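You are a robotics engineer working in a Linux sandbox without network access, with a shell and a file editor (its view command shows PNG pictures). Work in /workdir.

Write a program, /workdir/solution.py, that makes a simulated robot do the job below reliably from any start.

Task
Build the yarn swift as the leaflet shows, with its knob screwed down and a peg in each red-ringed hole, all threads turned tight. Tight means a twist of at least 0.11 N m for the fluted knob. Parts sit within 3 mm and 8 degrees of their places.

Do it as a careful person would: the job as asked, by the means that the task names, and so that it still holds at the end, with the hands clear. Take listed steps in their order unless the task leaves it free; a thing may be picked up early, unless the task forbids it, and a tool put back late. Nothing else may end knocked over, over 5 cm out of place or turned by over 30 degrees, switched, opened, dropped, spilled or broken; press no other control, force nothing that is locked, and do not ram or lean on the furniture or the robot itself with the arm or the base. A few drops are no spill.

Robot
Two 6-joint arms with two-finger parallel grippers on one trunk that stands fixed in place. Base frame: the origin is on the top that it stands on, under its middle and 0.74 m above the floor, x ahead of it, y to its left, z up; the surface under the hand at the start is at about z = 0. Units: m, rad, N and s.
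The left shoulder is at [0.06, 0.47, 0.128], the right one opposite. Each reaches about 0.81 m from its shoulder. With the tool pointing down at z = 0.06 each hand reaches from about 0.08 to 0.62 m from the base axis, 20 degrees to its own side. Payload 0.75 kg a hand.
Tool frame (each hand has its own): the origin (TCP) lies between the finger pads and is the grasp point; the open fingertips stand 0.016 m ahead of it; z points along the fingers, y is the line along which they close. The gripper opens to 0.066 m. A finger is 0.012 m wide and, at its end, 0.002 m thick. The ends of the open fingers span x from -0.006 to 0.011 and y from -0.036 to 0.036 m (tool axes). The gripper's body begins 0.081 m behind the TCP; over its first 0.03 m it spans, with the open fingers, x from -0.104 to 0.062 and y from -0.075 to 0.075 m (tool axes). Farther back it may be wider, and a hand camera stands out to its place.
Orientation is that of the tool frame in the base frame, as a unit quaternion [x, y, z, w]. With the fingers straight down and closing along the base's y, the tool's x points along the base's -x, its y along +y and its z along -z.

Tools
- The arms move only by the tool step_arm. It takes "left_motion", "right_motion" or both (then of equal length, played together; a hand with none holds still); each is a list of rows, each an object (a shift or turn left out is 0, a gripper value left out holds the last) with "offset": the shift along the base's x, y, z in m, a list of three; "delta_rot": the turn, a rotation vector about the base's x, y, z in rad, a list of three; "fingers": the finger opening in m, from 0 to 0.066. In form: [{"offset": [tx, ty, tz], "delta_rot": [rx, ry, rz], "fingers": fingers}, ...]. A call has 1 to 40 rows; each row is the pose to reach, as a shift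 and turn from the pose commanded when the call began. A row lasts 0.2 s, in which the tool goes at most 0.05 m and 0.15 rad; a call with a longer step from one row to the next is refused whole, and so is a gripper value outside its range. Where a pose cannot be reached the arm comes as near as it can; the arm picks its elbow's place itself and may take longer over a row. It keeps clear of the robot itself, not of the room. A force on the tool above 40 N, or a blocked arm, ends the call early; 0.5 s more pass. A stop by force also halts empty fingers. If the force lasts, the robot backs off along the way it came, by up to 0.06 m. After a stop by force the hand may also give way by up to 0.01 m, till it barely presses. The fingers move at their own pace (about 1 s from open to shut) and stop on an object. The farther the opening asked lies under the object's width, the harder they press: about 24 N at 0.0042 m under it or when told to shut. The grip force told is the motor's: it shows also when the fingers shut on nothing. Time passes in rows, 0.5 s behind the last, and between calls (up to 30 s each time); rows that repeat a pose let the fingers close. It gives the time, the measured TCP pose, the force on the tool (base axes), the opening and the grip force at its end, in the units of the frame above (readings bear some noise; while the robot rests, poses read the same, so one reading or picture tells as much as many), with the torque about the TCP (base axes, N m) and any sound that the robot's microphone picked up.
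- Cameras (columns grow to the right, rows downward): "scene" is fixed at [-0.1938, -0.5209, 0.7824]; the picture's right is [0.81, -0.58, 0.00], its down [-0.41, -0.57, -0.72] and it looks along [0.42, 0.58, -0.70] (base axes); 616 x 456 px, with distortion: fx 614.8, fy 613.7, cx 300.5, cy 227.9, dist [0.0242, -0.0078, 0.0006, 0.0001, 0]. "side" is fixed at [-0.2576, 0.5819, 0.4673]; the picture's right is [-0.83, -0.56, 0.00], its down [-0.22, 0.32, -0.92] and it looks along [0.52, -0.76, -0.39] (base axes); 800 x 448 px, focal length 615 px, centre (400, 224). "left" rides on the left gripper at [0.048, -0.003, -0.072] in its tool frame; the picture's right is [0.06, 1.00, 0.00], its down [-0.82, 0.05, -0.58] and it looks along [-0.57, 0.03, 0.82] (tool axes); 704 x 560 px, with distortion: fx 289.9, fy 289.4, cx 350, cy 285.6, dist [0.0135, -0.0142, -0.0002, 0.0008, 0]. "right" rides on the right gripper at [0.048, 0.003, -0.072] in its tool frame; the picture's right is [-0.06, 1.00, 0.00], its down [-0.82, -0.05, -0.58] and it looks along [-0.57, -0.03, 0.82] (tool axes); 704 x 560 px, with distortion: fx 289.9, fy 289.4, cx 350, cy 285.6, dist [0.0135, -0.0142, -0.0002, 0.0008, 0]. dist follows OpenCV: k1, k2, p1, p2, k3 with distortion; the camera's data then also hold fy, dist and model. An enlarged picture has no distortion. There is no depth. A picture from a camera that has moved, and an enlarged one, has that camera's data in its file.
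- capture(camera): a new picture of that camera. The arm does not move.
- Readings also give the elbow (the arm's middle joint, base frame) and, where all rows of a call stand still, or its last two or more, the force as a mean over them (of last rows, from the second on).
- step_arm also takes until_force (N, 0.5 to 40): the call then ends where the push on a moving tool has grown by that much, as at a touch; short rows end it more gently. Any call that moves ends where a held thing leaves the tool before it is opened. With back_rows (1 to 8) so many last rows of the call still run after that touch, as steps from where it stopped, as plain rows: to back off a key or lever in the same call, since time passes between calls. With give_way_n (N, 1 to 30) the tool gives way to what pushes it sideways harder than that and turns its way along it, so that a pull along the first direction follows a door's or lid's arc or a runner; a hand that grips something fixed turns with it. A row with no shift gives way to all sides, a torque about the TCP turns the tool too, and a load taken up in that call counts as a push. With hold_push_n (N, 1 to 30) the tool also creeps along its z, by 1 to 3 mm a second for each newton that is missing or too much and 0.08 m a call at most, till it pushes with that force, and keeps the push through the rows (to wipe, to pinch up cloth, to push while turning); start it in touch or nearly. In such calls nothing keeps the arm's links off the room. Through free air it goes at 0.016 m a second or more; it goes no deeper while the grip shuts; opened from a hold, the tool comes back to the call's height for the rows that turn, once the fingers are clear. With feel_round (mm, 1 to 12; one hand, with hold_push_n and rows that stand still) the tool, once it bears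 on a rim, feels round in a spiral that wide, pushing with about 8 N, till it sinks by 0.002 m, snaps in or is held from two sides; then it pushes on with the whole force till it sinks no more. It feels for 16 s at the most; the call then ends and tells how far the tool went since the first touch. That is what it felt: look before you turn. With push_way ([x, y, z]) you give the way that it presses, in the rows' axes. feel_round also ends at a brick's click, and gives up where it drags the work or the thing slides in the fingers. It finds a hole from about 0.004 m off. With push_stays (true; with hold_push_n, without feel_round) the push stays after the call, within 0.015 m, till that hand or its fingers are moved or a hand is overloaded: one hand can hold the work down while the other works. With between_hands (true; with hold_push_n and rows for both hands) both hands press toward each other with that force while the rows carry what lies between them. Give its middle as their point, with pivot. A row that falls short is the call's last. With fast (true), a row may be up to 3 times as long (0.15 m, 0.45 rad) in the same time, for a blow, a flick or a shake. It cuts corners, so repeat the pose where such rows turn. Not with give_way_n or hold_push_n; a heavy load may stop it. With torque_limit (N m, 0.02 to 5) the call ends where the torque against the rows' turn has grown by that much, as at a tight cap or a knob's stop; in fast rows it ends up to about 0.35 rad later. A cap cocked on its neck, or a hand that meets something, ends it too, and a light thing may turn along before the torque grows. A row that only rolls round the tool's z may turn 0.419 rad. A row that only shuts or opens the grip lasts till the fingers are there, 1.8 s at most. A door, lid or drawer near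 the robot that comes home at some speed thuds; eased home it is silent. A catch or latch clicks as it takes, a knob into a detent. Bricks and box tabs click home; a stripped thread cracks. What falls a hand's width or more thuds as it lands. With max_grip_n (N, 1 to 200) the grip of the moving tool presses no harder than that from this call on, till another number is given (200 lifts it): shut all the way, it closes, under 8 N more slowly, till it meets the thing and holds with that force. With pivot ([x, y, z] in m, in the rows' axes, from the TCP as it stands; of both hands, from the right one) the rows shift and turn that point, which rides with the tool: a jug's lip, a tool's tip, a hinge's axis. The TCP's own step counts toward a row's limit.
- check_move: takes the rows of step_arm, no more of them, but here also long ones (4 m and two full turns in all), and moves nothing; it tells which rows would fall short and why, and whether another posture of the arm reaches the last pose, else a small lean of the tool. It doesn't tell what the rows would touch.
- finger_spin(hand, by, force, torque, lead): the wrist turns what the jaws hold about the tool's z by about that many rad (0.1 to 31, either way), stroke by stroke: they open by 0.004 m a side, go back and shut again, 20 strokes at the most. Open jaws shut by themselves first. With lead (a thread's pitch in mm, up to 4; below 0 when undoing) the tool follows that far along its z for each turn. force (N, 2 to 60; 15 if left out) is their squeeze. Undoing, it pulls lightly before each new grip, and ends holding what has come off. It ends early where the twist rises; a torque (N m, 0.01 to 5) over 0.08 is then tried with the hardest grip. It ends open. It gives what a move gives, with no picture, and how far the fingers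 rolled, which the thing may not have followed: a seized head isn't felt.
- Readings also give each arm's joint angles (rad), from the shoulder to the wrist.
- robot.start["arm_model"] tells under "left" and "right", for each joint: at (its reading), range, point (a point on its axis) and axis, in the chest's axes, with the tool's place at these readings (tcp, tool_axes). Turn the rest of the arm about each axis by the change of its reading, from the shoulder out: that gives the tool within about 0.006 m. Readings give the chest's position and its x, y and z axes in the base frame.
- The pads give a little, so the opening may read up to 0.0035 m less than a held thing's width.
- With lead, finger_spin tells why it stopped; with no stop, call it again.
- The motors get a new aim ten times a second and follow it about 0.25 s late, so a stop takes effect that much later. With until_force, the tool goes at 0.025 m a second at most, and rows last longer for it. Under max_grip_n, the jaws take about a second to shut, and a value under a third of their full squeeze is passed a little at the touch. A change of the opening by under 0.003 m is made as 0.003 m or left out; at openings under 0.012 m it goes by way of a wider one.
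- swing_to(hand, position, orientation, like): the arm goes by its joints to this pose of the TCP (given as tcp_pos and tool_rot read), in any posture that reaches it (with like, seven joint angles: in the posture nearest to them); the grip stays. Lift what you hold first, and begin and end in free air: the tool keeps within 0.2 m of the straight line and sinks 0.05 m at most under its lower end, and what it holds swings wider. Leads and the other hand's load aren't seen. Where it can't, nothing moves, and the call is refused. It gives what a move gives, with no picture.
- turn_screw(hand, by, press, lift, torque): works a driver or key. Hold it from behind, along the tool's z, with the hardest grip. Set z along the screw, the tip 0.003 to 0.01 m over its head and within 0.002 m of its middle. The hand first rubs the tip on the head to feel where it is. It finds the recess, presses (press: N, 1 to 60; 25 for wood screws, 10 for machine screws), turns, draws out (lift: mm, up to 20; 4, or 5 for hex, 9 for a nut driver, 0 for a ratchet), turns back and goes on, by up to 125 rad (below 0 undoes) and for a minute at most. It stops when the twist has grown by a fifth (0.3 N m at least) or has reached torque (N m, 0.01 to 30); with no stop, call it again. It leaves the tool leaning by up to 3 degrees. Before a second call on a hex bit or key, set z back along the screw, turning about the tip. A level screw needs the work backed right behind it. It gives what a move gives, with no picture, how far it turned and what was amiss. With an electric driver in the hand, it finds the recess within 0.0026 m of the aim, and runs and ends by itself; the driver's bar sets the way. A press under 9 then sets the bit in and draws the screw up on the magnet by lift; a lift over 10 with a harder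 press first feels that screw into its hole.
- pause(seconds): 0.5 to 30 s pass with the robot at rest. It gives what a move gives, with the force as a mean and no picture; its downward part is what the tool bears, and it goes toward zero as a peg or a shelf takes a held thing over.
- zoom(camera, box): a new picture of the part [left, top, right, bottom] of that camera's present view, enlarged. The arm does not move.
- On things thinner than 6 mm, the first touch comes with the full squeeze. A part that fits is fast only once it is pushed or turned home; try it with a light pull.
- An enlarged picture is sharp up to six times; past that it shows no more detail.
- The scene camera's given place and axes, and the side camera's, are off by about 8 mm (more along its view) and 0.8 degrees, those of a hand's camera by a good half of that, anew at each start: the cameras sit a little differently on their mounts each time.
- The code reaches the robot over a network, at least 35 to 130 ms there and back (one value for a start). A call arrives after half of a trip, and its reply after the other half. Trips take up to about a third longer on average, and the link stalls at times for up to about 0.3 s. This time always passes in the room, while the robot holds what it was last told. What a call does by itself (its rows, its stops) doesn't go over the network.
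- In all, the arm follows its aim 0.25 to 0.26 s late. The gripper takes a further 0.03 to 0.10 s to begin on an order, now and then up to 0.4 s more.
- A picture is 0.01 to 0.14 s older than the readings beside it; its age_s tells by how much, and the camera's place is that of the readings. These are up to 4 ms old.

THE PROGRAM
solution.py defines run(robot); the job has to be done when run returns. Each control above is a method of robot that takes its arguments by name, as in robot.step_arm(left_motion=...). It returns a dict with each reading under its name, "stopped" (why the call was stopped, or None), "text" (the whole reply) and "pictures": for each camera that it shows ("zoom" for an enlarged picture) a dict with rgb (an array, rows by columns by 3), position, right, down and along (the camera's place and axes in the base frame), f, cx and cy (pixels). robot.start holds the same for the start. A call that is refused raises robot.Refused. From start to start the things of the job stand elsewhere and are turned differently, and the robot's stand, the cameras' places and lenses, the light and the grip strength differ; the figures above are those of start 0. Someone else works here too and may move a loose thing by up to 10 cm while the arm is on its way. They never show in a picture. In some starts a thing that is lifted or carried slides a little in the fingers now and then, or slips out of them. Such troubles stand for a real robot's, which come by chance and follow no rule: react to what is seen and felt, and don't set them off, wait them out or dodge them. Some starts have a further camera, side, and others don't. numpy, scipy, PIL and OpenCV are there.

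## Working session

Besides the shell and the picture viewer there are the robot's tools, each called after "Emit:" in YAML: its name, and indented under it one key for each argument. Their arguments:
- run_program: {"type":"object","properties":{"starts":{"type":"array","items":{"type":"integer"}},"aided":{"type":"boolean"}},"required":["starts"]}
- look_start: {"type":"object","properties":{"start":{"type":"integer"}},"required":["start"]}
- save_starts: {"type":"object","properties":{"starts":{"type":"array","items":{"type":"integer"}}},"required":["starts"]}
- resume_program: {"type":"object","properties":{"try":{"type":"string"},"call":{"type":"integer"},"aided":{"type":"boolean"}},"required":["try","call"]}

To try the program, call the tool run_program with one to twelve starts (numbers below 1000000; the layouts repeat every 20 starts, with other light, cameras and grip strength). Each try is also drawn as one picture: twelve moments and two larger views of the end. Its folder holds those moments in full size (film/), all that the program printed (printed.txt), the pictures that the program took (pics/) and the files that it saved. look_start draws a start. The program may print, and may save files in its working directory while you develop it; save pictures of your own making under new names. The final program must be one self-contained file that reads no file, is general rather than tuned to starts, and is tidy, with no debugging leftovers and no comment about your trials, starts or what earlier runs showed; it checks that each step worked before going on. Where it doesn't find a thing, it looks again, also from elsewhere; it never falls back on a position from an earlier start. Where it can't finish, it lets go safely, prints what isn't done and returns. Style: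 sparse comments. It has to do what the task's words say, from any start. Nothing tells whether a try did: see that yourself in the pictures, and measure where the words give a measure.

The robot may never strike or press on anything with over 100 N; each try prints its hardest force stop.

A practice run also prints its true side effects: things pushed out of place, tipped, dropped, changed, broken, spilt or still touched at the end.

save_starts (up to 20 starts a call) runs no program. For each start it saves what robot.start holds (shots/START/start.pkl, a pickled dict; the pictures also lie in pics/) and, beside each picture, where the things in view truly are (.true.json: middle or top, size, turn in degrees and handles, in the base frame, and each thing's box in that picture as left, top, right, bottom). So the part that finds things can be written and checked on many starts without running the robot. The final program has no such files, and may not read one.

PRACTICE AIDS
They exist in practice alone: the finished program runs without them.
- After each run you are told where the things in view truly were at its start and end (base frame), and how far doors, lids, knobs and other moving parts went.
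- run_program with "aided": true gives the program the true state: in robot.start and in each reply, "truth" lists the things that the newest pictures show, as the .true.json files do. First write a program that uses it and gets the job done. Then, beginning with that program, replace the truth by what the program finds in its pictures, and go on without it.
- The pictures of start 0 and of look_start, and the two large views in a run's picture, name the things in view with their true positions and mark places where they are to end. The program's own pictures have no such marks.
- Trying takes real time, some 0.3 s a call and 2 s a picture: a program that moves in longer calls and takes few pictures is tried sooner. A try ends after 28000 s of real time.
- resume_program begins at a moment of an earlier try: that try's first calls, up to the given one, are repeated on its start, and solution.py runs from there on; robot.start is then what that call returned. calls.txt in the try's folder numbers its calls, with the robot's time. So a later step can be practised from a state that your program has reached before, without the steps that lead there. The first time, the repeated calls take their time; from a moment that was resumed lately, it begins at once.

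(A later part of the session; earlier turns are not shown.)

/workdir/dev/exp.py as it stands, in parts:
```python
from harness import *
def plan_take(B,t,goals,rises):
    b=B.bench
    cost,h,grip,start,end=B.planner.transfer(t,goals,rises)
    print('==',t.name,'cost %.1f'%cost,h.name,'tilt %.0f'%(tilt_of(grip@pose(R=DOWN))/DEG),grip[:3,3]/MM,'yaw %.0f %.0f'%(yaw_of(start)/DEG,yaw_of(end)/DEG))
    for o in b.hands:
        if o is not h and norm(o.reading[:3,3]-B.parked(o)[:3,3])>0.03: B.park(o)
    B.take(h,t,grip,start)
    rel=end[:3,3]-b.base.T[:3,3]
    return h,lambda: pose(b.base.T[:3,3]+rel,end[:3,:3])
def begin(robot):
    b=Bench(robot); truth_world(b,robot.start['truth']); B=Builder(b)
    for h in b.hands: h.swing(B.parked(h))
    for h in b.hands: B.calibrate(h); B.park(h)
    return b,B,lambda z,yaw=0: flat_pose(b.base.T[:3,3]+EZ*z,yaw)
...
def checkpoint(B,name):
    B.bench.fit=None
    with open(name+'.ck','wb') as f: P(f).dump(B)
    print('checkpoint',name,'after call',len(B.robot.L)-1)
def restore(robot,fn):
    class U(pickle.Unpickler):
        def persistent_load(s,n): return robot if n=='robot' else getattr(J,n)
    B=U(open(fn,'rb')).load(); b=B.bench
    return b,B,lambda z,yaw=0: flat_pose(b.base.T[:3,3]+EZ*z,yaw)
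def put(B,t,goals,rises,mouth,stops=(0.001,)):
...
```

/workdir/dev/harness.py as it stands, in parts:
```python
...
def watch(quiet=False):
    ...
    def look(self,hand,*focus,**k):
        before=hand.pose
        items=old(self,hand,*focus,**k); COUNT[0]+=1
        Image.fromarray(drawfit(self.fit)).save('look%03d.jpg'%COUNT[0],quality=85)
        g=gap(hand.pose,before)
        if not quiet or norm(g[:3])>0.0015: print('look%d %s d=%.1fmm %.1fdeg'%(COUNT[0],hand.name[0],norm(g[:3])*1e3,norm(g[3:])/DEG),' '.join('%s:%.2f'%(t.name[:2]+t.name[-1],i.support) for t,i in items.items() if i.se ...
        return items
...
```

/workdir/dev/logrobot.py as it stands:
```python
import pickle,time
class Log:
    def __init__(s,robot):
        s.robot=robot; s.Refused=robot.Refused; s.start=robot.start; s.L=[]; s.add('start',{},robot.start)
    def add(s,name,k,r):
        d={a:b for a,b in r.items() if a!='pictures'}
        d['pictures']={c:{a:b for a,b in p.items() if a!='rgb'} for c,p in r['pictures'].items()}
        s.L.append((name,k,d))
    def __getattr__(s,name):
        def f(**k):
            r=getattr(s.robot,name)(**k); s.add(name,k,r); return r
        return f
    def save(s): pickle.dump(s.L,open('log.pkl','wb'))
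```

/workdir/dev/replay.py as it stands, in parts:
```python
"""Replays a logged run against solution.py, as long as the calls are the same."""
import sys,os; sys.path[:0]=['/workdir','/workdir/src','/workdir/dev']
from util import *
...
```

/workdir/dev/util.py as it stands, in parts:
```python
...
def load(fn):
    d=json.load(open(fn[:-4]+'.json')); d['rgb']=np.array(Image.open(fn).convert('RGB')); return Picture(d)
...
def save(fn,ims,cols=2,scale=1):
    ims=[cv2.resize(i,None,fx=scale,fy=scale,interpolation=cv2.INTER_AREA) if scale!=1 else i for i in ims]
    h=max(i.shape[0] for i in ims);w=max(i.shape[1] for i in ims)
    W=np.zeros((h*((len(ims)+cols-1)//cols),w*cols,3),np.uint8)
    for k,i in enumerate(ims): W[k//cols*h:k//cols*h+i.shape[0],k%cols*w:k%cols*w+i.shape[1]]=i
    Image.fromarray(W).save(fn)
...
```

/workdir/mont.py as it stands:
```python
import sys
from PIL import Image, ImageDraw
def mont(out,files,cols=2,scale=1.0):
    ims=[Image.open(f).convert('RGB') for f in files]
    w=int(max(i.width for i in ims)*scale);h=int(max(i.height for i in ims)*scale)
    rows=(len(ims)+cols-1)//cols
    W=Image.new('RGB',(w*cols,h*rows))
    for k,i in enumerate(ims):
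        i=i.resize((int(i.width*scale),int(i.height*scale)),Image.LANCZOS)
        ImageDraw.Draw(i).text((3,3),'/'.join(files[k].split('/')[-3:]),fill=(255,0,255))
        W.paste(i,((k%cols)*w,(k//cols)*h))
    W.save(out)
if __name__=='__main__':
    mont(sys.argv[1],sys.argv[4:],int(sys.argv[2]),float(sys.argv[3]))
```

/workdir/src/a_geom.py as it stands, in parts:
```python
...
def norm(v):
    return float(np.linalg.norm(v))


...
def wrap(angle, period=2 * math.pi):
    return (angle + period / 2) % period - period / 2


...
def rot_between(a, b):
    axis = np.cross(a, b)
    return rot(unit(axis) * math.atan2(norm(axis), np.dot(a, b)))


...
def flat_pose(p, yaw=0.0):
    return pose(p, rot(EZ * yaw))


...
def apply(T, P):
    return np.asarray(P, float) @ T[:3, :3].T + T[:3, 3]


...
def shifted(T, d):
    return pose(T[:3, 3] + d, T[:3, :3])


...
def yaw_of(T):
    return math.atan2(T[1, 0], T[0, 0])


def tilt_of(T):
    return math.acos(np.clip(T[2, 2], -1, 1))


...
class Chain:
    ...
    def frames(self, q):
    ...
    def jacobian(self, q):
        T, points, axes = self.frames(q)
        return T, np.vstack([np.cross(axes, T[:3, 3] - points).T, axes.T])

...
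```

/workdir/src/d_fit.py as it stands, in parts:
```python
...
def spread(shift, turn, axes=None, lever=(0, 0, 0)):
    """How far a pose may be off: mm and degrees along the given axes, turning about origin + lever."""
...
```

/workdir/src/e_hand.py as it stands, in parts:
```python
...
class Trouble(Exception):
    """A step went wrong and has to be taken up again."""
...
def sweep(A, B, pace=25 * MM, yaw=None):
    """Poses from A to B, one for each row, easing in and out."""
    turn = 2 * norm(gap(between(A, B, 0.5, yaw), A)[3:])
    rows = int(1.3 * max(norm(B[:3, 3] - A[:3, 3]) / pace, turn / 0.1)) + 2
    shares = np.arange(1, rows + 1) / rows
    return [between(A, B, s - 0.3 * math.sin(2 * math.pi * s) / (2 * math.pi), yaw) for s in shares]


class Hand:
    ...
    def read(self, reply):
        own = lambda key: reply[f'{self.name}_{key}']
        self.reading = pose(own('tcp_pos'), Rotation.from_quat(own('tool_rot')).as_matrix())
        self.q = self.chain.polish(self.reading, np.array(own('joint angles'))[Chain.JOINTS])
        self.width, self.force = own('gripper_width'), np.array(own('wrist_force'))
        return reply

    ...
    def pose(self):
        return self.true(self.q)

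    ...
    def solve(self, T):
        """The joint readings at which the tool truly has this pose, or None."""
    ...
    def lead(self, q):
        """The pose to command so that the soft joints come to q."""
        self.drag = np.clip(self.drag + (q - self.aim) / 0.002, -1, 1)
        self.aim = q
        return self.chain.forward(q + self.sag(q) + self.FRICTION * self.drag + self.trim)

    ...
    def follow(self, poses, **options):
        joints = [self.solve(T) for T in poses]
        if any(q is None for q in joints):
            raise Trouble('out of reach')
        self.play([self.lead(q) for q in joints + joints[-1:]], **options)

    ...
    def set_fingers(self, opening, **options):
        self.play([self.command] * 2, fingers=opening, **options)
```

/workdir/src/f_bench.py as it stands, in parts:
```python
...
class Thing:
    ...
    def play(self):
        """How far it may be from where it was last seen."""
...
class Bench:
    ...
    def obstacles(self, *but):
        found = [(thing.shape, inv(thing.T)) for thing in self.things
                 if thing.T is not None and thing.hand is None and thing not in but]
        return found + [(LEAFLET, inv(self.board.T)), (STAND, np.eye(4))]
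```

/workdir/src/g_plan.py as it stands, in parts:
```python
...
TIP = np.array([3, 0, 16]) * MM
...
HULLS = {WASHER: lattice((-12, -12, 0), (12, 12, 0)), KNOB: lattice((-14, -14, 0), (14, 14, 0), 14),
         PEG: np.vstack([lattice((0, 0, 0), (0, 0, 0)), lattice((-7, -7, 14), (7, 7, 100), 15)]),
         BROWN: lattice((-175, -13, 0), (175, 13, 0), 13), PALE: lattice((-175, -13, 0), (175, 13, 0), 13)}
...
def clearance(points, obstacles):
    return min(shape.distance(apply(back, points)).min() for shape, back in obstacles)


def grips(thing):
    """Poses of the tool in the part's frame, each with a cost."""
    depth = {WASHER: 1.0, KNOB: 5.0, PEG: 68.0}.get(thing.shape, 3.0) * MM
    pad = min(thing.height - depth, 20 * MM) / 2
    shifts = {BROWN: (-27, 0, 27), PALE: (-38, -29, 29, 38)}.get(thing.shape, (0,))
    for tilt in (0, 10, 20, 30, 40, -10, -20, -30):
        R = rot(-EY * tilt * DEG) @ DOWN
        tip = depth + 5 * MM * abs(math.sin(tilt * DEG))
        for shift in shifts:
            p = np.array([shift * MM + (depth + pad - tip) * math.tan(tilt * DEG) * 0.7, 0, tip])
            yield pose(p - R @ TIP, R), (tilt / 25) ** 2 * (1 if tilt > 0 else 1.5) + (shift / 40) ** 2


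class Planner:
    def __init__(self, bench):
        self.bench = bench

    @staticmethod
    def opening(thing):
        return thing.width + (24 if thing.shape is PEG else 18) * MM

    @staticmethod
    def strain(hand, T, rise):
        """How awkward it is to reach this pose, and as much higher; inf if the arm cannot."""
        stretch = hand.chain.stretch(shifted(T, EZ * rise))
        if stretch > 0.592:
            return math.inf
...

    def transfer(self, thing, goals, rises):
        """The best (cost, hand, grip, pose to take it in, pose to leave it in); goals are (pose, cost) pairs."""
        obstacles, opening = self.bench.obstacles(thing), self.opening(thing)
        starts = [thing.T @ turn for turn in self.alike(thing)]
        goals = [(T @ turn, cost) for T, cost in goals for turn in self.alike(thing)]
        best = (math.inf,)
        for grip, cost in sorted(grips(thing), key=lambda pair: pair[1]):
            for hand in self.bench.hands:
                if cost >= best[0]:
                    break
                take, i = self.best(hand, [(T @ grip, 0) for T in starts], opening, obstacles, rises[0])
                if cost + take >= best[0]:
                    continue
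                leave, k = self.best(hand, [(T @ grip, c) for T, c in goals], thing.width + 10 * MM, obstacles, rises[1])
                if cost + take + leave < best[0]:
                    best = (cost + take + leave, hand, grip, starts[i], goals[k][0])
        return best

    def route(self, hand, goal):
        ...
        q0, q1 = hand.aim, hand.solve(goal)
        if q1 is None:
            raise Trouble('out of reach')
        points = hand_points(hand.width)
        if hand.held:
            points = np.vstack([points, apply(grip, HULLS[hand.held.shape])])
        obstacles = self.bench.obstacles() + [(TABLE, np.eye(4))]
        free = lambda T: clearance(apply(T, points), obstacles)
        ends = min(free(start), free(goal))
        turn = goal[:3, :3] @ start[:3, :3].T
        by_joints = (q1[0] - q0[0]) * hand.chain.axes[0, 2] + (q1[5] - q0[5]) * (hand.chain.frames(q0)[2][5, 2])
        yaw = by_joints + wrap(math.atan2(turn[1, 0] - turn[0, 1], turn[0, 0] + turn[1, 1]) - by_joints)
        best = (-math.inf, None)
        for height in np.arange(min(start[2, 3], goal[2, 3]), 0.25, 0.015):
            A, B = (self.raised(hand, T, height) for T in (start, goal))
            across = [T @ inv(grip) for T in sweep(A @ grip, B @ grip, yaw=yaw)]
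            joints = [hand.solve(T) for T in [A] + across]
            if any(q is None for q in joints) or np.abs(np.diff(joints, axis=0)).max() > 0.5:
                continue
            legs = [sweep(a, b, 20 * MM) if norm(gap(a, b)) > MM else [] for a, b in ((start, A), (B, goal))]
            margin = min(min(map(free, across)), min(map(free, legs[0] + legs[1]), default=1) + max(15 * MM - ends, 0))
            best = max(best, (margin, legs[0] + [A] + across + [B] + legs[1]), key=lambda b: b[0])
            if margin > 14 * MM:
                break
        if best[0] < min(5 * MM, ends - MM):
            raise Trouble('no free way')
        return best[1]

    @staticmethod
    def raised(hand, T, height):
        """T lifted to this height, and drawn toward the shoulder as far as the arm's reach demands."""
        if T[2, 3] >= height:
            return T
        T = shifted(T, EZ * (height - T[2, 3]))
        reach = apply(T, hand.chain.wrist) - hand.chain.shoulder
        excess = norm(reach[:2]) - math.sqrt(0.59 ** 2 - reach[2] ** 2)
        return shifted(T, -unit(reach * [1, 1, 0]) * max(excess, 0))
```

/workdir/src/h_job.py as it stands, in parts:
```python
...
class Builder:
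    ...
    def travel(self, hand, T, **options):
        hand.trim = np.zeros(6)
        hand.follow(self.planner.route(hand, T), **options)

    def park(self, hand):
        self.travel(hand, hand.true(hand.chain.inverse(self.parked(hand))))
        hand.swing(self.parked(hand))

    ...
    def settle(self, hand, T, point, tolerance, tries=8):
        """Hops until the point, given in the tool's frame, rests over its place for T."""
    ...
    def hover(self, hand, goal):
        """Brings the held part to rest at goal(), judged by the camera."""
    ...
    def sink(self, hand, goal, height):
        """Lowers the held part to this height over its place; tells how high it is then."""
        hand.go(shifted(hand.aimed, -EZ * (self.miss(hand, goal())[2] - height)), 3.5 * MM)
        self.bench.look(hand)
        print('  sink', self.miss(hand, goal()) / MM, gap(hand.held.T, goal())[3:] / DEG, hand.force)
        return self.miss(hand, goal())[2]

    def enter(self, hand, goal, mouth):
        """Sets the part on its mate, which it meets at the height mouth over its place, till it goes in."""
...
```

```bash
cd /workdir && python - <<'E'
import re
s=open('src/g_plan.py').read()
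old=s[s.index("        ends = min(free(start), free(goal))"):s.index("    @staticmethod\n    def raised")]
new='''        turn = goal[:3, :3] @ start[:3, :3].T
        by_joints = (q1[0] - q0[0]) * hand.chain.axes[0, 2] + (q1[5] - q0[5]) * (hand.chain.frames(q0)[2][5, 2])
        yaw = by_joints + wrap(math.atan2(turn[1, 0] - turn[0, 1], turn[0, 0] + turn[1, 1]) - by_joints)
        best = (4 * MM, None)
        for height in np.arange(min(start[2, 3], goal[2, 3]), 0.25, 0.015):
            A, B = (self.raised(hand, T, height) for T in (start, goal))
            across = [T @ inv(grip) for T in sweep(A @ grip, B @ grip, yaw=yaw)]
            joints = [hand.solve(T) for T in [A] + across]
            if any(q is None for q in joints) or np.abs(np.diff(joints, axis=0)).max() > 0.5:
                continue
            margin = min(map(free, across))
            if margin > best[0] and all(min(map(free, sweep(end, top, 8 * MM))) > min(free(end) - MM, 4 * MM)
                                        for end, top in ((start, A), (goal, B))):
                up, down = (sweep(a, b, 20 * MM) if norm(gap(a, b)) > MM else [] for a, b in ((start, A), (B, goal)))
                best = (margin, up + [A] + across + [B] + down)
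                if margin > 14 * MM:
                    break
        if best[1] is None:
            raise Trouble('no free way')
        return best[1]

    def headroom(self, thing):
        """How clear of the other parts it stays when it is lifted straight up."""
        points = apply(thing.T, HULLS[thing.shape])
        column = np.vstack([points + EZ * z for z in np.arange(30, 110, 8) * MM])
        return clearance(column, self.bench.obstacles(thing, self.bench.board))

'''
s=s.replace(old,new)
open('src/g_plan.py','w').write(s)
E
cat >> dev/exp.py <<'E'
def brown_goals(B,seat):
    b=B.bench; was=b.brown.T; out=[]
    for a in range(0,180,15):
        b.brown.T=seat(0.042,a*DEG)
        if B.planner.headroom(b.pale)>0.012:
            c=B.planner.transfer(b.pale,[(seat(0.042,(a+90)*DEG),0)],(0.05,0.045))[0]
            if c<math.inf: out.append((b.brown.T,c))
    b.brown.T=was
    print('yaws',[(round(yaw_of(T)/DEG),round(c,1)) for T,c in out])
    return out
def put_bar(B,t,goals,mouth):
    b=B.bench; h,goal=plan_take(B,t,goals,(0.05,0.045))
    B.travel(h,shifted(goal(),EZ*(mouth+0.012))@inv(h.grip))
    if t is b.pale:
        it=b.look(h,b.brown,loose=spread((.3,.3,1),(1,1,8)))[b.brown]
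        y0=yaw_of(goal()); g0=goal
        goal=lambda: flat_pose(g0()[:3,3],y0+wrap(yaw_of(b.brown.T)+90*DEG-y0,math.pi))
        print('brown sup %.2f n %d dyaw %.1f'%(it.support,it.seen,(yaw_of(goal())-y0)/DEG))
    else: b.look(h)
    B.enter(h,goal,mouth)
    B.sink(h,goal,mouth-0.012)
    t.T=h.pose@h.grip; h.set_fingers(0.030); h.held=t.hand=None; t.fitted=True
    def state(tag):
        t.T=pose(goal()[:3,3]+EZ*0.006,goal()[:3,:3]); it=b.look(h,t,loose=spread((.3,.3,8),(2,2,2)))[t]
        g=gap(t.T,goal()); print(' ',tag,g[:3]/MM,g[3:]/DEG,'sup %.2f'%it.support); return g[2]<0.003
    ok=state('loose')
    for k in range(3):
        if ok: break
        T=h.aimed; y=T[:3,1]
        h.follow([shifted(T,y*d*MM) for d in (2,4,4,0,-4,-4,-2,0,0)]); ok=state('nudge')
    h.set_fingers(0.038); h.go(shifted(h.aimed,EZ*0.05)); state('left')
    return h
E
cat > solution.py <<'E'
import sys; sys.path[:0]=['/workdir/src','/workdir/dev']
from exp import *
def run(robot):
    robot=Log(robot); watch(quiet=True)
    try: go(robot)
    finally: robot.save()
def go(robot):
    b,B,seat=begin(robot)
    put(B,b.washer,[(seat(HUB_TOP),0)],(0.05,0.055),0.036)
    put_bar(B,b.brown,brown_goals(B,seat),0.028)
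    put_bar(B,b.pale,[(seat(0.042,yaw_of(b.brown.T)+90*DEG),0)],0.020)
    for h in b.hands: B.park(h)
    checkpoint(B,'bars')
E
sed -i "s/if not quiet or norm(g\[:3\])>0.0015:/if not quiet or norm(g[:3])>0.004 and COUNT[0]>4:/" dev/harness.py
```

```text
(no output)
```

Emit:
run_program:
  starts: [0,2,7]
  aided: true

```text
start 0: the program ran to its end; ended at 173 s after 97 calls; force stops 0; side effects: none; picture: runs/019_start0/film.png
truly, at the start (base frame, m): swift base middle [0.25, 0.0, 0.044], turned -90.0 degrees; thick bearing washer middle [0.247, 0.104, 0.013], turned 97.0 degrees; brown swift arm middle [0.135, 0.0, 0.017], turned -90.0 degrees; pale swift arm middle [0.36, -0.042, 0.017], turned 93.0 degrees; skein peg middle [0.295, -0.23, 0.063], turned -90.0 degrees; skein peg middle [0.295, 0.23, 0.063], turned -90.0 degrees; skein peg middle [0.205, -0.23, 0.063], turned -90.0 degrees; skein peg middle [0.205, 0.23, 0.063], turned -90.0 degrees; fluted knob middle [0.285, -0.157, 0.02], turned 104.0 degrees; green felt board middle [0.26, 0.0, 0.013], turned -90.0 degrees; swift leaflet middle [0.53, 0.0, 0.133], turned -90.0 degrees
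truly, at the end (base frame, m): swift base middle [0.25, 0.0, 0.044], turned -90.0 degrees; thick bearing washer middle [0.25, 0.0, 0.047], turned 89.0 degrees; brown swift arm middle [0.25, 0.0, 0.059], turned -76.0 degrees; pale swift arm middle [0.25, 0.0, 0.059], turned 14.0 degrees; skein peg middle [0.295, -0.23, 0.063], turned -90.0 degrees; skein peg middle [0.295, 0.23, 0.063], turned -90.0 degrees; skein peg middle [0.205, -0.23, 0.063], turned -90.0 degrees; skein peg middle [0.205, 0.23, 0.063], turned -90.0 degrees; fluted knob middle [0.285, -0.157, 0.02], turned 104.0 degrees
truly, parts that move: door lever turns from 0 (shut) to 40 (open) degrees: -0 at the start, -0 to -0 on the way, -0 at the end
== washer cost 3.9 left tilt 0 [ 3.  0. 17.] yaw -83 -90
took washer width 29.0 err [-1.4  0.7 -0. ]
  sink [-0.4  0.  33.1] [-0.1  0.1 -0.1] [ 0.6 -0.5  1.1]
  sink [-0.3 -0.9  3. ] [-0.3 -0.1 -0.1] [0.  0.2 0.1]
rests [-0.1 -0.3  0.8] [ 1.2 -0.6 -0.1]
yaws [(75, np.float64(1.7)), (90, np.float64(1.6)), (105, np.float64(1.4))]
== brown bar cost 2.9 right tilt 0 [-24.   0.  19.] yaw 90 105
took brown bar width 25.2 err [-1.3 -1.4 -1.1]
  sink [-0.5 -0.8 24.9] [ 0.1  0.  -0.1] [-0.2  0.5 -0.1]
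  sink [ 0.  -0.4 17. ] [ 0.1 -0.2 -0.1] [ 0.2 -1.4  5.7]
  loose [-0.5 -0.7 -0.2] [ 0.1 -0.4 -0.2] sup 0.89
  left [-0.3 -0.6 -0.2] [ 0.3 -0.8 -0.1] sup 0.87
== pale bar cost 1.4 right tilt 10 [-37.1   0.   20.1] yaw 93 15
took pale bar width 25.4 err [-3.2 -1.4 -2.4]
brown sup 0.83 n 110 dyaw -0.2
  sink [-0.7  0.  19.2] [-0.1 -0.3  0.2] [-0.6  0.3  2.4]
  sink [-0.5  0.3 19. ] [ 0.  -0.5  0.2] [ 0.9 -1.1  4.6]
  sink [ 0.3 -0.2 17.2] [-0.1 -0.1  0. ] [ 0.  -0.7  0.4]
  sink [ 0.2 -0.4  8.3] [-0.2  0.2 -0.6] [ 1.1 -0.6  0.4]
  loose [ 0.1 -0.2  8.2] [ 0.3 -0.4 -0.5] sup 0.94
  nudge [ 0.5 -0.4 -0.6] [1.4 1.2 0. ] sup 0.92
  left [ 0.2 -0.3 -0.1] [ 1.9  1.3 -0.1] sup 0.93
checkpoint bars after call 97

start 2: the program ran to its end; ended at 267 s after 150 calls; force stops 0; side effects: none; picture: runs/019_start2/film.png
truly, at the start (base frame, m): swift base middle [0.35, 0.0, 0.044], turned -90.0 degrees; thick bearing washer middle [0.345, 0.183, 0.013], turned -17.0 degrees; brown swift arm middle [0.235, 0.0, 0.017], turned -90.0 degrees; pale swift arm middle [0.475, 0.0, 0.017], turned -90.0 degrees; skein peg middle [0.395, -0.23, 0.063], turned -90.0 degrees; skein peg middle [0.395, 0.23, 0.063], turned -90.0 degrees; skein peg middle [0.305, -0.23, 0.063], turned -90.0 degrees; skein peg middle [0.305, 0.23, 0.063], turned -90.0 degrees; fluted knob middle [0.39, -0.108, 0.02], turned -112.0 degrees; green felt board middle [0.36, 0.0, 0.013], turned -90.0 degrees; swift leaflet middle [0.63, 0.0, 0.133], turned -90.0 degrees
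truly, at the end (base frame, m): swift base middle [0.35, 0.0, 0.044], turned -90.0 degrees; thick bearing washer middle [0.35, 0.0, 0.047], turned -127.0 degrees; brown swift arm middle [0.35, 0.001, 0.059], turned -105.0 degrees; pale swift arm middle [0.35, 0.001, 0.059], turned -15.0 degrees; skein peg middle [0.395, -0.23, 0.063], turned -90.0 degrees; skein peg middle [0.395, 0.23, 0.063], turned -90.0 degrees; skein peg middle [0.305, -0.23, 0.063], turned -90.0 degrees; skein peg middle [0.305, 0.23, 0.063], turned -90.0 degrees; fluted knob middle [0.39, -0.108, 0.02], turned -112.0 degrees
== washer cost 5.5 left tilt 10 [ 5.4  0.  17.1] yaw -92 165
took washer width 26.5 err [ 0.8  1.  -0.1]
  sink [-0.5 -0.2 33.5] [-0.1 -0.   0.2] [ 0.1 -1.   0.6]
  sink [ 0.6 -0.2  1.7] [-0.5 -0.   0.2] [ 0.9 -1.   1.2]
rests [ 0.2 -0.  -1.1] [-0.5  1.5  0.2]
yaws [(75, np.float64(2.4)), (90, np.float64(2.5)), (105, np.float64(2.4))]
== brown bar cost 4.0 right tilt 0 [-24.   0.  19.] yaw 90 75
took brown bar width 25.4 err [-1.3 -0.5 -1.4]
  sink [-0.4  1.  27.9] [ 0.1 -0.2 -0. ] [ 0.1 -1.1  5.6]
  sink [ 0.2  0.3 28.3] [0.2 0.1 0.2] [-0.8 -0.5 -0.9]
  sink [ 0.2  0.7 27.9] [ 0.1 -0.1  0.1] [1.4 0.3 4.8]
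  sink [ 0.1  0.6 27.9] [0.1 0.  0.2] [-1.3 -2.1  5.8]
  sink [-1.5  0.5 27.7] [0.3 0.1 0.1] [-0.1 -0.5  4. ]
  sink [ 0.5 -0.1 27.5] [ 0.2 -0.1 -0.1] [ 0.7 -0.4  7.3]
  sink [-0.1  2.  27.8] [ 0.1 -0.2 -0.1] [ 0.  -0.6  7.9]
  sink [-0.1 -1.3 26.6] [ 0.2 -0.2 -0.2] [ 0.6  1.2 -0.1]
  sink [-0.1 -1.  25.4] [ 0.3 -0.2 -0.2] [ 0.9  1.  -0.6]
  sink [-0.1 -0.7 18.7] [ 0.4 -0.3 -0.2] [ 0.6  0.6 -0.9]
  loose [-0.1 -0.5 -0.3] [-0.2  0.  -0.2] sup 0.88
  left [-0.1 -0.5 -0.4] [ 0.2 -0.2 -0.2] sup 0.91
== pale bar cost 2.4 left tilt 20 [-39.4   0.   20.8] yaw -90 -15
took pale bar width 25.4 err [-0.1  0.6 -0. ]
brown sup 0.92 n 244 dyaw -0.1
  sink [ 0.8  0.6 18.1] [-0.   0.2 -0.2] [ 0.1 -1.2 -0.3]
  sink [-0.3  0.6  7.5] [-0.   0.3 -0.2] [-0.2 -1.3 -0.5]
  loose [ 0.5 -0.  -1. ] [-0.5 -0.2  0.3] sup 0.97
  left [ 0.2  0.  -0.7] [-0.4 -0.1 -0.1] sup 0.97
checkpoint bars after call 150

start 7: the program ran to its end; ended at 171 s after 91 calls; force stops 0; side effects: none; picture: runs/019_start7/film.png
truly, at the start (base frame, m): swift base middle [0.35, 0.05, 0.044], turned -90.0 degrees; thick bearing washer middle [0.368, 0.216, 0.013], turned -143.0 degrees; brown swift arm middle [0.219, -0.117, 0.017], turned 88.0 degrees; pale swift arm middle [0.474, -0.093, 0.017], turned -95.0 degrees; skein peg middle [0.395, -0.18, 0.063], turned -90.0 degrees; skein peg middle [0.395, 0.28, 0.063], turned -90.0 degrees; skein peg middle [0.305, -0.18, 0.063], turned -90.0 degrees; skein peg middle [0.305, 0.28, 0.063], turned -90.0 degrees; fluted knob middle [0.407, -0.075, 0.02], turned 100.0 degrees; green felt board middle [0.36, 0.05, 0.013], turned -90.0 degrees; swift leaflet middle [0.63, 0.05, 0.133], turned -90.0 degrees
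truly, at the end (base frame, m): swift base middle [0.35, 0.05, 0.044], turned -90.0 degrees; thick bearing washer middle [0.35, 0.051, 0.047], turned -59.0 degrees; brown swift arm middle [0.35, 0.05, 0.059], turned 105.0 degrees; pale swift arm middle [0.35, 0.05, 0.059], turned -164.0 degrees; skein peg middle [0.395, -0.18, 0.063], turned -90.0 degrees; skein peg middle [0.395, 0.28, 0.063], turned -90.0 degrees; skein peg middle [0.305, -0.18, 0.063], turned -90.0 degrees; skein peg middle [0.305, 0.28, 0.063], turned -90.0 degrees; fluted knob middle [0.407, -0.075, 0.02], turned 100.0 degrees
== washer cost 4.7 left tilt 10 [ 5.4  0.  17.1] yaw -68 15
took washer width 27.7 err [ 0.2  1.  -0.3]
  sink [-0.2  0.1 35. ] [ 0.  -0.3 -0.1] [0.3 0.1 0.4]
  sink [-0.1  0.  32.6] [-0.  0. -0.] [ 0.2 -0.9  0.3]
  sink [-0.1  0.2  0.7] [-0.5  0.1 -0.3] [ 1. -2.  1.]
rests [-0.1  0.1 -0.1] [-0.4 -0.7 -0.2]
yaws [(30, np.float64(4.8)), (45, np.float64(8.1)), (60, np.float64(8.2)), (75, np.float64(8.3)), (90, np.float64(7.2)), (105, np.float64(3.2))]
== brown bar cost 5.2 left tilt 20 [-28.4   0.   20.8] yaw -91 -75
took brown bar width 25.4 err [-1.4  0.6 -0.2]
  sink [-0.2  0.2 25.1] [ 0.2 -0.2  0. ] [ 0.2 -0.2  1.1]
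  sink [-0.1  0.5 16.7] [ 0.2 -0.2  0. ] [ 1.1 -0.7  0. ]
  loose [-0.1  0.1 -0.1] [ 0.  -0.1 -0. ] sup 0.93
  left [-0.   0.2 -0.3] [-0.  -0.2 -0. ] sup 0.90
== pale bar cost 3.2 right tilt 10 [-37.1   0.   20.1] yaw 85 15
took pale bar width 25.4 err [-0.4  0.4 -0. ]
brown sup 0.99 n 70 dyaw 0.0
  sink [ 0.3  0.2 18.2] [ 0.2 -0.1 -0.1] [0.9 1.1 0.1]
  sink [ 0.5  0.2 16.6] [ 0.2 -0.2 -0.1] [ 0.   2.4 -0.1]
  sink [ 0.3 -0.5  8.2] [-0.1  0.3 -0. ] [-0.3 -0.4 -0.4]
  loose [ 0.2  0.2 -0.9] [-0.3  0.5  0.8] sup 0.95
  left [ 0.2  0.2 -0.5] [-0.5  0.2  0.8] sup 0.97
checkpoint bars after call 91
```

```bash
cd /workdir && python - <<'E'
s=open('src/g_plan.py').read()
s=s.replace('''def grips(thing):
    """Poses of the tool in the part's frame, each with a cost."""
    depth = {WASHER: 1.0, KNOB: 5.0, PEG: 68.0}.get(thing.shape, 3.0) * MM
''','''def grips(thing, upright=False):
    """Poses of the tool in the part's frame, each with a cost."""
    depth = {WASHER: 1.0, KNOB: 5.0, PEG: 68.0}.get(thing.shape, 3.0) * MM
    if upright:
        yield pose(EZ * (depth + TIP[2]), DOWN), 0.0
        return
''')
s=s.replace("def transfer(self, thing, goals, rises):","def transfer(self, thing, goals, rises, upright=False):").replace("sorted(grips(thing), key","sorted(grips(thing, upright), key")
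open('src/g_plan.py','w').write(s)
s=open('dev/exp.py').read()
s=s.replace("def plan_take(B,t,goals,rises):","def plan_take(B,t,goals,rises,**k):").replace("B.planner.transfer(t,goals,rises)\n","B.planner.transfer(t,goals,rises,**k)\n")
open('dev/exp.py','w').write(s)
E
cat > solution.py <<'E'
import sys; sys.path[:0]=['/workdir/src','/workdir/dev']
from exp import *
def run(robot):
    robot=Log(robot); watch(quiet=True)
    try: go(robot)
    finally: robot.save()
def go(robot):
    b,B,seat=restore(robot,'/workdir/runs/019_start0/bars.ck')
    print(b.hands[0].chain.wrist*1000)
    t=b.knob
    h,goal=plan_take(B,t,[(seat(0.058),0)],(0.05,0.04),upright=True)
    B.travel(h,shifted(goal(),EZ*0.024)@inv(h.grip)); b.look(h)
    B.hover(h,lambda: shifted(goal(),EZ*0.015))
    print('grip',h.grip[:3,3]/MM)
    B.sink(h,goal,0.009)
    checkpoint(B,'knob')
    for k in range(3):
        before=h.pose; cmd=h.command
        r=h.read(robot.finger_spin(hand=h.name,by=6.28,lead=1.25,torque=0.2))
        print([l for l in r['text'].split('\n')][:30] if k==0 else r['text'][:300],r['stopped'],[k for k in r if not k.startswith(('left','right'))])
        print('moved',gap(h.pose,before)[:3]/MM,gap(h.pose,before)[3:]/DEG,'w',h.width*1000)
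        h.held=t.hand=None; t.fitted=True
        t.T=shifted(goal(),EZ*0.008)
        it=b.look(h,t,loose=spread((1,1,4),(2,2,0)))[t]
        print('knob',gap(t.T,goal())[:3]/MM,gap(t.T,goal())[3:]/DEG,it.support)
E
```

```text
(no output)
```

Emit:
resume_program:
  try: "019_start0"
  call: 97
  aided: true

```text
start 0: the program crashed; ended at 189 s after 9 calls; force stops 0; side effects: sw knob is still touched; picture: runs/020_start0/film.png
truly, at the start (base frame, m): swift base middle [0.25, 0.0, 0.044], turned -90.0 degrees; thick bearing washer middle [0.247, 0.104, 0.013], turned 97.0 degrees; brown swift arm middle [0.135, 0.0, 0.017], turned -90.0 degrees; pale swift arm middle [0.36, -0.042, 0.017], turned 93.0 degrees; skein peg middle [0.295, -0.23, 0.063], turned -90.0 degrees; skein peg middle [0.295, 0.23, 0.063], turned -90.0 degrees; skein peg middle [0.205, -0.23, 0.063], turned -90.0 degrees; skein peg middle [0.205, 0.23, 0.063], turned -90.0 degrees; fluted knob middle [0.285, -0.157, 0.02], turned 104.0 degrees; green felt board middle [0.26, 0.0, 0.013], turned -90.0 degrees; swift leaflet middle [0.53, 0.0, 0.133], turned -90.0 degrees
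truly, at the end (base frame, m): swift base middle [0.25, 0.0, 0.044], turned -90.0 degrees; thick bearing washer middle [0.25, 0.0, 0.047], turned 89.0 degrees; brown swift arm middle [0.25, 0.0, 0.059], turned -76.0 degrees; pale swift arm middle [0.25, 0.0, 0.059], turned 14.0 degrees; skein peg middle [0.295, -0.23, 0.063], turned -90.0 degrees; skein peg middle [0.295, 0.23, 0.063], turned -90.0 degrees; skein peg middle [0.205, -0.23, 0.063], turned -90.0 degrees; skein peg middle [0.205, 0.23, 0.063], turned -90.0 degrees; fluted knob middle [0.284, -0.156, 0.044], turned 104.0 degrees; green felt board middle [0.26, 0.0, 0.013], turned -90.0 degrees; swift leaflet middle [0.53, 0.0, 0.133], turned -90.0 degrees
[  -0.    -0.1 -199.8]
== knob cost 5.6 right tilt 0 [ 0.  0. 21.] yaw -76 120
took knob width 35.1 err [-0.8 -0.5 -0.8]
Traceback (most recent call last):
  File "solution.py", line 5, in run
    try: go(robot)
         ~~^^^^^^^
  File "solution.py", line 12, in go
    B.travel(h,shifted(goal(),EZ*0.024)@inv(h.grip)); b.look(h)
    ~~~~~~~~^^^^^^^^^^^^^^^^^^^^^^^^^^^^^^^^^^^^^^^^
  File "/workdir/src/h_job.py", line 16, in travel
    hand.follow(self.planner.route(hand, T), **options)
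                ~~~~~~~~~~~~~~~~~~^^^^^^^^^
  File "/workdir/src/g_plan.py", line 140, in route
    raise Trouble('no free way')
e_hand.Trouble: no free way
```

```bash
cd /workdir && sed -i 's/019_start0/019_start2/' solution.py
```

```text
(no output)
```

Emit:
resume_program:
  try: "019_start2"
  call: 150
  aided: true

```text
start 2: the program ran to its end; ended at 487 s after 31 calls; force stops 0; side effects: none; picture: runs/021_start2/film.png
truly, at the start (base frame, m): swift base middle [0.35, 0.0, 0.044], turned -90.0 degrees; thick bearing washer middle [0.345, 0.183, 0.013], turned -17.0 degrees; brown swift arm middle [0.235, 0.0, 0.017], turned -90.0 degrees; pale swift arm middle [0.475, 0.0, 0.017], turned -90.0 degrees; skein peg middle [0.395, -0.23, 0.063], turned -90.0 degrees; skein peg middle [0.395, 0.23, 0.063], turned -90.0 degrees; skein peg middle [0.305, -0.23, 0.063], turned -90.0 degrees; skein peg middle [0.305, 0.23, 0.063], turned -90.0 degrees; fluted knob middle [0.39, -0.108, 0.02], turned -112.0 degrees; green felt board middle [0.36, 0.0, 0.013], turned -90.0 degrees; swift leaflet middle [0.63, 0.0, 0.133], turned -90.0 degrees
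truly, at the end (base frame, m): swift base middle [0.35, -0.003, 0.044], turned -93.0 degrees; thick bearing washer middle [0.35, -0.003, 0.047], turned -128.0 degrees; brown swift arm middle [0.35, -0.004, 0.059], turned -105.0 degrees; pale swift arm middle [0.35, -0.004, 0.059], turned -16.0 degrees; skein peg middle [0.395, -0.23, 0.063], turned -90.0 degrees; skein peg middle [0.395, 0.23, 0.063], turned -90.0 degrees; skein peg middle [0.305, -0.23, 0.063], turned -90.0 degrees; skein peg middle [0.305, 0.23, 0.063], turned -90.0 degrees; fluted knob middle [0.35, -0.003, 0.083], turned -20.0 degrees; green felt board middle [0.36, 0.0, 0.013], turned -90.0 degrees; swift leaflet middle [0.63, 0.0, 0.133], turned -90.0 degrees
[  -0.1    0.  -199.8]
== knob cost 6.2 right tilt 0 [ 0.  0. 21.] yaw 158 75
took knob width 34.7 err [ 0.4 -1.3 -1.4]
grip [-1.3 -0.1 20.4]
  sink [ 1.1  0.9 12. ] [ 0.5 -0.1  0. ] [-0.3  1.   9.4]
checkpoint knob after call 25
['time: 369.4', 'left_tcp_pos: [0.279, 0.5197, 0.2263]', 'left_tool_rot: [0.002, 1.0, -0.003, -0.008]', 'left_wrist_force: [0.5, -0.8, 0.6]', 'left_mean force: [0.09, -0.15, -0.03]', 'left_torque: [0.01, 0.01, -0.01]', 'left_gripper_width: 0.0382', 'left_grip_force: 0.0', 'left_joint angles: [-0.225, -0.435, 0.0, 2.002, 0.002, 1.59, -0.229]', 'left_elbow: [-0.0101, 0.454, 0.425]', 'right_tcp_pos: [0.3473, 0.0053, 0.0895]', 'right_tool_rot: [0.717, 0.697, 0.004, -0.02]', 'right_wrist_force: [1.9, 3.5, -0.3]', 'right_mean force: [2.21, 3.64, -0.15]', 'right_torque: [-0.03, -0.02, 0.01]', 'right_gripper_width: 0.0655', 'right_grip_force: 0.0', 'right_joint angles: [1.014, 0.771, 0.0, 0.841, 0.037, 1.511, 2.613]', 'right_elbow: [0.1929, -0.256, 0.302]', 'chest position: [-0.0002, -0.0, 0.128]', 'chest axes: [[1.0, 0.0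, 0.0], [0.0, 1.0, 0.0], [0.0, 0.0, 1.0]]', 'fingers rolled: 6.283', 'strokes: 4'] None ['stopped', 'text', 'time', 'chest position', 'chest axes', 'fingers rolled', 'strokes', 'truth', 'pictures']
moved [-1.1 -0.8 -8.5] [  -2.2    0.9 -165.4] w 65.5
knob [ 0.  -0.1  8.2] [-0.4 -1.5 -0. ] 0.7302631578947368
time: 448.5
left_tcp_pos: [0.279, 0.5197, 0.2262]
left_tool_rot: [0.002, 1.0, -0.003, -0.008]
left_wrist_force: [0.2, -0.4, 0.3]
left_mean force: [0.04, 0.06, -0.13]
left_torque: [-0.02, 0.01, 0.01]
left_gripper_width: 0.0382
left_grip_force: 0.1
left_joint angles: [-0.225, -0.435, 0.0, 2.002, 0.002 None ['stopped', 'text', 'time', 'chest position', 'chest axes', 'fingers rolled', 'strokes', 'truth', 'pictures']
moved [-0.4  1.3  3.7] [-0.2 -0.6  1.3] w 65.9
knob [-0.5 -0.2  7. ] [-0.5 -0.4  0. ] 0.7464788732394366
time: 486.5
left_tcp_pos: [0.279, 0.5197, 0.2262]
left_tool_rot: [0.002, 1.0, -0.003, -0.008]
left_wrist_force: [-0.1, 0.5, 1.2]
left_mean force: [-0.17, -0.04, 0.08]
left_torque: [0.02, 0.02, 0.02]
left_gripper_width: 0.0382
left_grip_force: 0.1
left_joint angles: [-0.225, -0.435, 0.0, 2.002, 0.002 None ['stopped', 'text', 'time', 'chest position', 'chest axes', 'fingers rolled', 'strokes', 'truth', 'pictures']
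moved [-0.2 -2.3  2.9] [-0.8  0.2  0.8] w 65.9
knob [-0.2 -0.2  6. ] [-0.1 -0.9  0. ] 0.7361111111111112
```

```bash
cd /workdir && ls runs/021_start2 runs/021_start2/film; cat runs/021_start2/calls.txt | tail -12; python - <<'E'
import pickle
L=pickle.load(open('runs/021_start2/log.pkl','rb'))
for n,k,r in L:
    if n=='finger_spin':
        print([l for l in r['text'].split('\n') if not l.startswith(('left','chest'))])
    if 'truth' in r and r['truth'] and n=='capture':
        print([(t['name'][:6],t['centre'],t['yaw'],t['tilt']) for t in r['truth'] if t['name'] in('fluted knob','swift base')])
E
python mont.py /tmp/m.png 3 0.7 $(ls runs/021_start2/look*.jpg | tail -6)
```

```text
runs/021_start2:
calls.txt
film
film.png
knob.ck
log.pkl
look001.jpg
look002.jpg
look003.jpg
look004.jpg
look005.jpg
look006.jpg
look007.jpg
look008.jpg
look009.jpg
pics
printed.txt
solution.py

runs/021_start2/film:
00_0s.png
01_25s.png
02_50s.png
03_85s.png
04_109s.png
05_130s.png
06_153s.png
07_182s.png
08_216s.png
09_276s.png
10_369s.png
11_487s.png
170 310.2 s step_arm
171 312.2 s step_arm
172 314.2 s step_arm
173 314.3 s capture
174 316.2 s step_arm
175 316.3 s capture
176 369.4 s finger_spin
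177 369.5 s capture
178 448.5 s finger_spin
179 448.8 s capture
180 486.5 s finger_spin
181 486.6 s capture
[('swift ', [0.35, 0.0, 0.044], -90.0, 0), ('fluted', [0.39, -0.108, 0.02], -112.0, 0)]
[('swift ', [0.35, 0.0, 0.044], -90.0, 0), ('fluted', [0.39, -0.108, 0.02], -112.0, 0)]
[('swift ', [0.35, 0.0, 0.044], -90.0, 0), ('fluted', [0.39, -0.108, 0.041], -112.0, 0)]
[('swift ', [0.35, 0.0, 0.044], -90.0, 0), ('fluted', [0.35, 0.001, 0.099], 165.0, 0)]
[('swift ', [0.35, 0.0, 0.044], -90.0, 0), ('fluted', [0.351, 0.001, 0.094], 165.0, 0)]
[('swift ', [0.35, 0.0, 0.044], -90.0, 0), ('fluted', [0.352, 0.002, 0.089], 165.0, 0)]
['time: 369.4', 'right_tcp_pos: [0.3473, 0.0053, 0.0895]', 'right_tool_rot: [0.717, 0.697, 0.004, -0.02]', 'right_wrist_force: [1.9, 3.5, -0.3]', 'right_mean force: [2.21, 3.64, -0.15]', 'right_torque: [-0.03, -0.02, 0.01]', 'right_gripper_width: 0.0655', 'right_grip_force: 0.0', 'right_joint angles: [1.014, 0.771, 0.0, 0.841, 0.037, 1.511, 2.613]', 'right_elbow: [0.1929, -0.256, 0.302]', 'fingers rolled: 6.283', 'strokes: 4']
[('swift ', [0.35, -0.001, 0.044], -91.0, 0), ('fluted', [0.35, -0.001, 0.085], -158.0, 0)]
['time: 448.5', 'right_tcp_pos: [0.3469, 0.0066, 0.0932]', 'right_tool_rot: [0.709, 0.705, 0.006, -0.015]', 'right_wrist_force: [0.9, 1.7, 0.3]', 'right_mean force: [0.71, 1.35, -0.15]', 'right_torque: [-0.04, 0.0, 0.02]', 'right_gripper_width: 0.0659', 'right_grip_force: 0.0', 'right_joint angles: [1.019, 0.775, 0.0, 0.824, 0.026, 1.524, 2.595]', 'right_elbow: [0.1919, -0.255, 0.3011]', 'fingers rolled: 4.381', 'strokes: 5']
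[('swift ', [0.35, -0.003, 0.044], -93.0, 0), ('fluted', [0.35, -0.003, 0.085], -31.0, 0)]
['time: 486.5', 'right_tcp_pos: [0.3466, 0.0043, 0.096]', 'right_tool_rot: [0.704, 0.71, 0.0, -0.011]', 'right_wrist_force: [1.0, 2.0, 0.6]', 'right_mean force: [1.26, 1.99, 0.12]', 'right_torque: [-0.04, 0.02, 0.02]', 'right_gripper_width: 0.0659', 'right_grip_force: 0.1', 'right_joint angles: [1.019, 0.78, 0.0, 0.803, 0.023, 1.553, 2.58]', 'right_elbow: [0.1931, -0.254, 0.2991]', 'fingers rolled: 6.283', 'strokes: 3']
[('swift ', [0.35, -0.003, 0.044], -93.0, 0), ('fluted', [0.35, -0.003, 0.083], -20.0, 0)]
```

View /tmp/m.png

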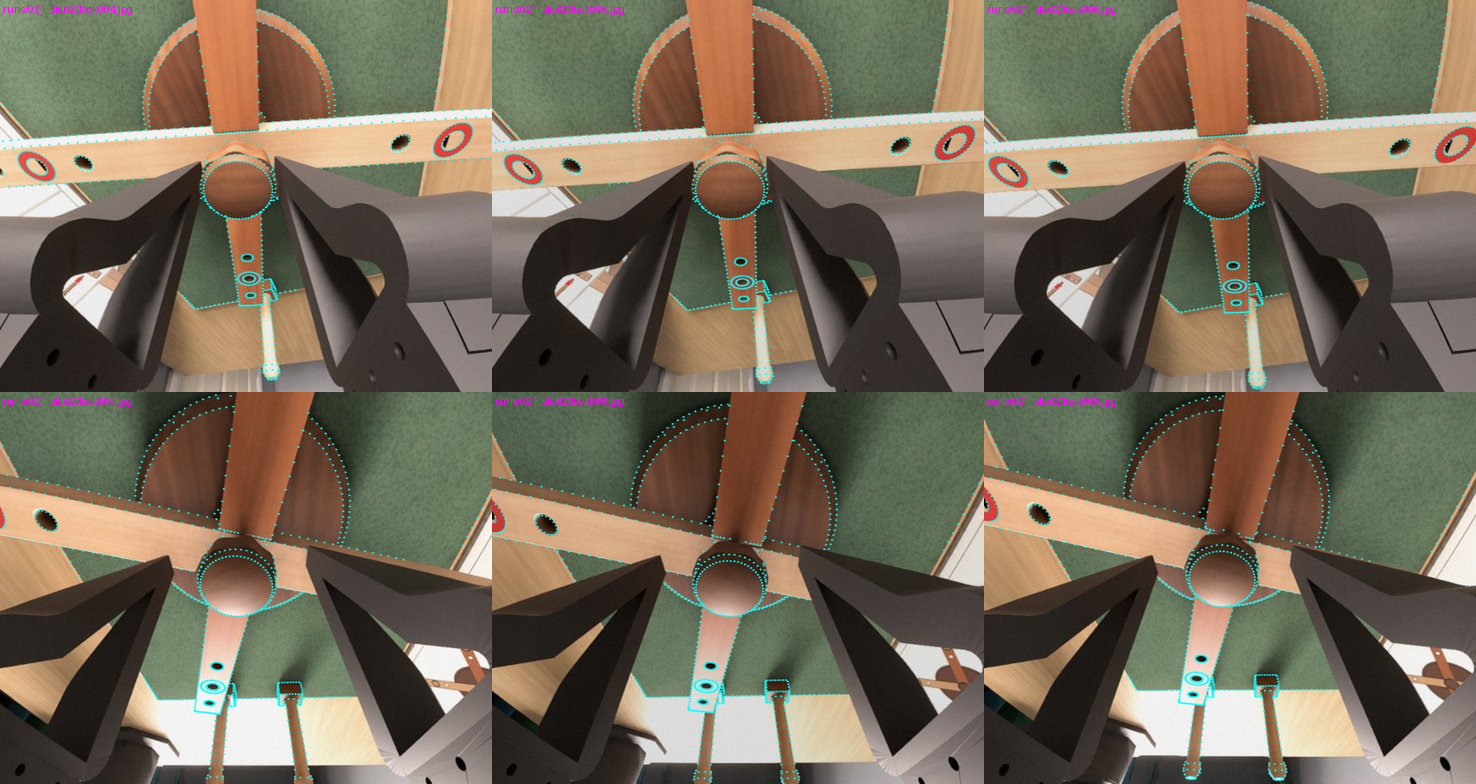

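```bash
cd /workdir && cat >> dev/exp.py <<'E'
def tr(r,*names):
    return [(t['name'].split()[-1][:4],(np.array(t['centre'])*1000).round().tolist(),t['yaw'],t['tilt']) for t in r.get('truth',[]) if any(n in t['name'] for n in names)]
def roll(h,to,drop=0.0,step=0.13,**o):
    q0=h.aim; d=np.linalg.solve(h.chain.jacobian(q0)[1],np.r_[0,0,-drop,0,0,0]); d[5]=to-q0[5]
    n=int(abs(d[5])/step)+1
    h.play([h.lead(q0+d*min(k/n,1)) for k in range(1,n+2)],**o)
E
cat > solution.py <<'E'
import sys; sys.path[:0]=['/workdir/src','/workdir/dev']
from exp import *
def run(robot):
    robot=Log(robot); watch(quiet=True)
    try: go(robot)
    finally: robot.save()
def go(robot):
    b,B,seat=restore(robot,'/workdir/runs/021_start2/knob.ck')
    t=b.knob; h=t.hand; R=t.T[:3,:3]; goal=lambda: flat_pose(b.base.T[:3,3]+EZ*0.058,yaw_of(t.T))
    print(h.chain.limits[5],h.chain.frames(h.q)[2][5],h.q)
    h.go(shifted(h.aimed,EZ*0.007))
    B.enter(h,goal,0.012)
    way=-np.sign(h.chain.frames(h.q)[2][5,2]); END=2.7
    last=lambda: [r for n,k,r in robot.L if n=='step_arm'][-1]
    for k in range(10):
        q0=h.q[5]; stop=None
        try: roll(h,way*END,abs(way*END-h.aim[5])/6.28*0.0013,torque_limit=0.15)
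        except Trouble as e: stop=str(e)
        r=last(); print(k,'rolled %.2f'%(h.q[5]-q0),'tq',r[h.name+'_torque'],h.force,'w %.1f'%(h.width*1e3),stop)
        if stop: print([l for l in r['text'].split('\n') if not l.startswith(('left','right','chest'))]); checkpoint(B,'stop')
        z=t.T[2,3]-0.001
        h.set_fingers(0.046); h.held=t.hand=None; t.fitted=True
        t.T=flat_pose([*b.base.T[:2,3],z],0)
        roll(h,-way*END)
        it=b.look(h,t,loose=spread((.3,.3,2),(1,1,0)))[t]
        print('   knob',gap(t.T,goal())[:3]/MM,'%.2f'%it.support,'hand',(h.pose[:3,3]-t.T[:3,3])/MM,'tilt %.1f'%(tilt_of(h.pose@pose(R=DOWN))/DEG),tr(robot.L[-1][2],'knob','base','pale'))
        if stop: break
        T=pose(np.r_[b.base.T[:2,3],t.T[2,3]+0.021],rot_between(h.pose[:3,2],-EZ)@h.pose[:3,:3])
        B.settle(h,T,np.zeros(3),0.6*MM)
        h.set_fingers(0.0)
E
```

```text
(no output)
```

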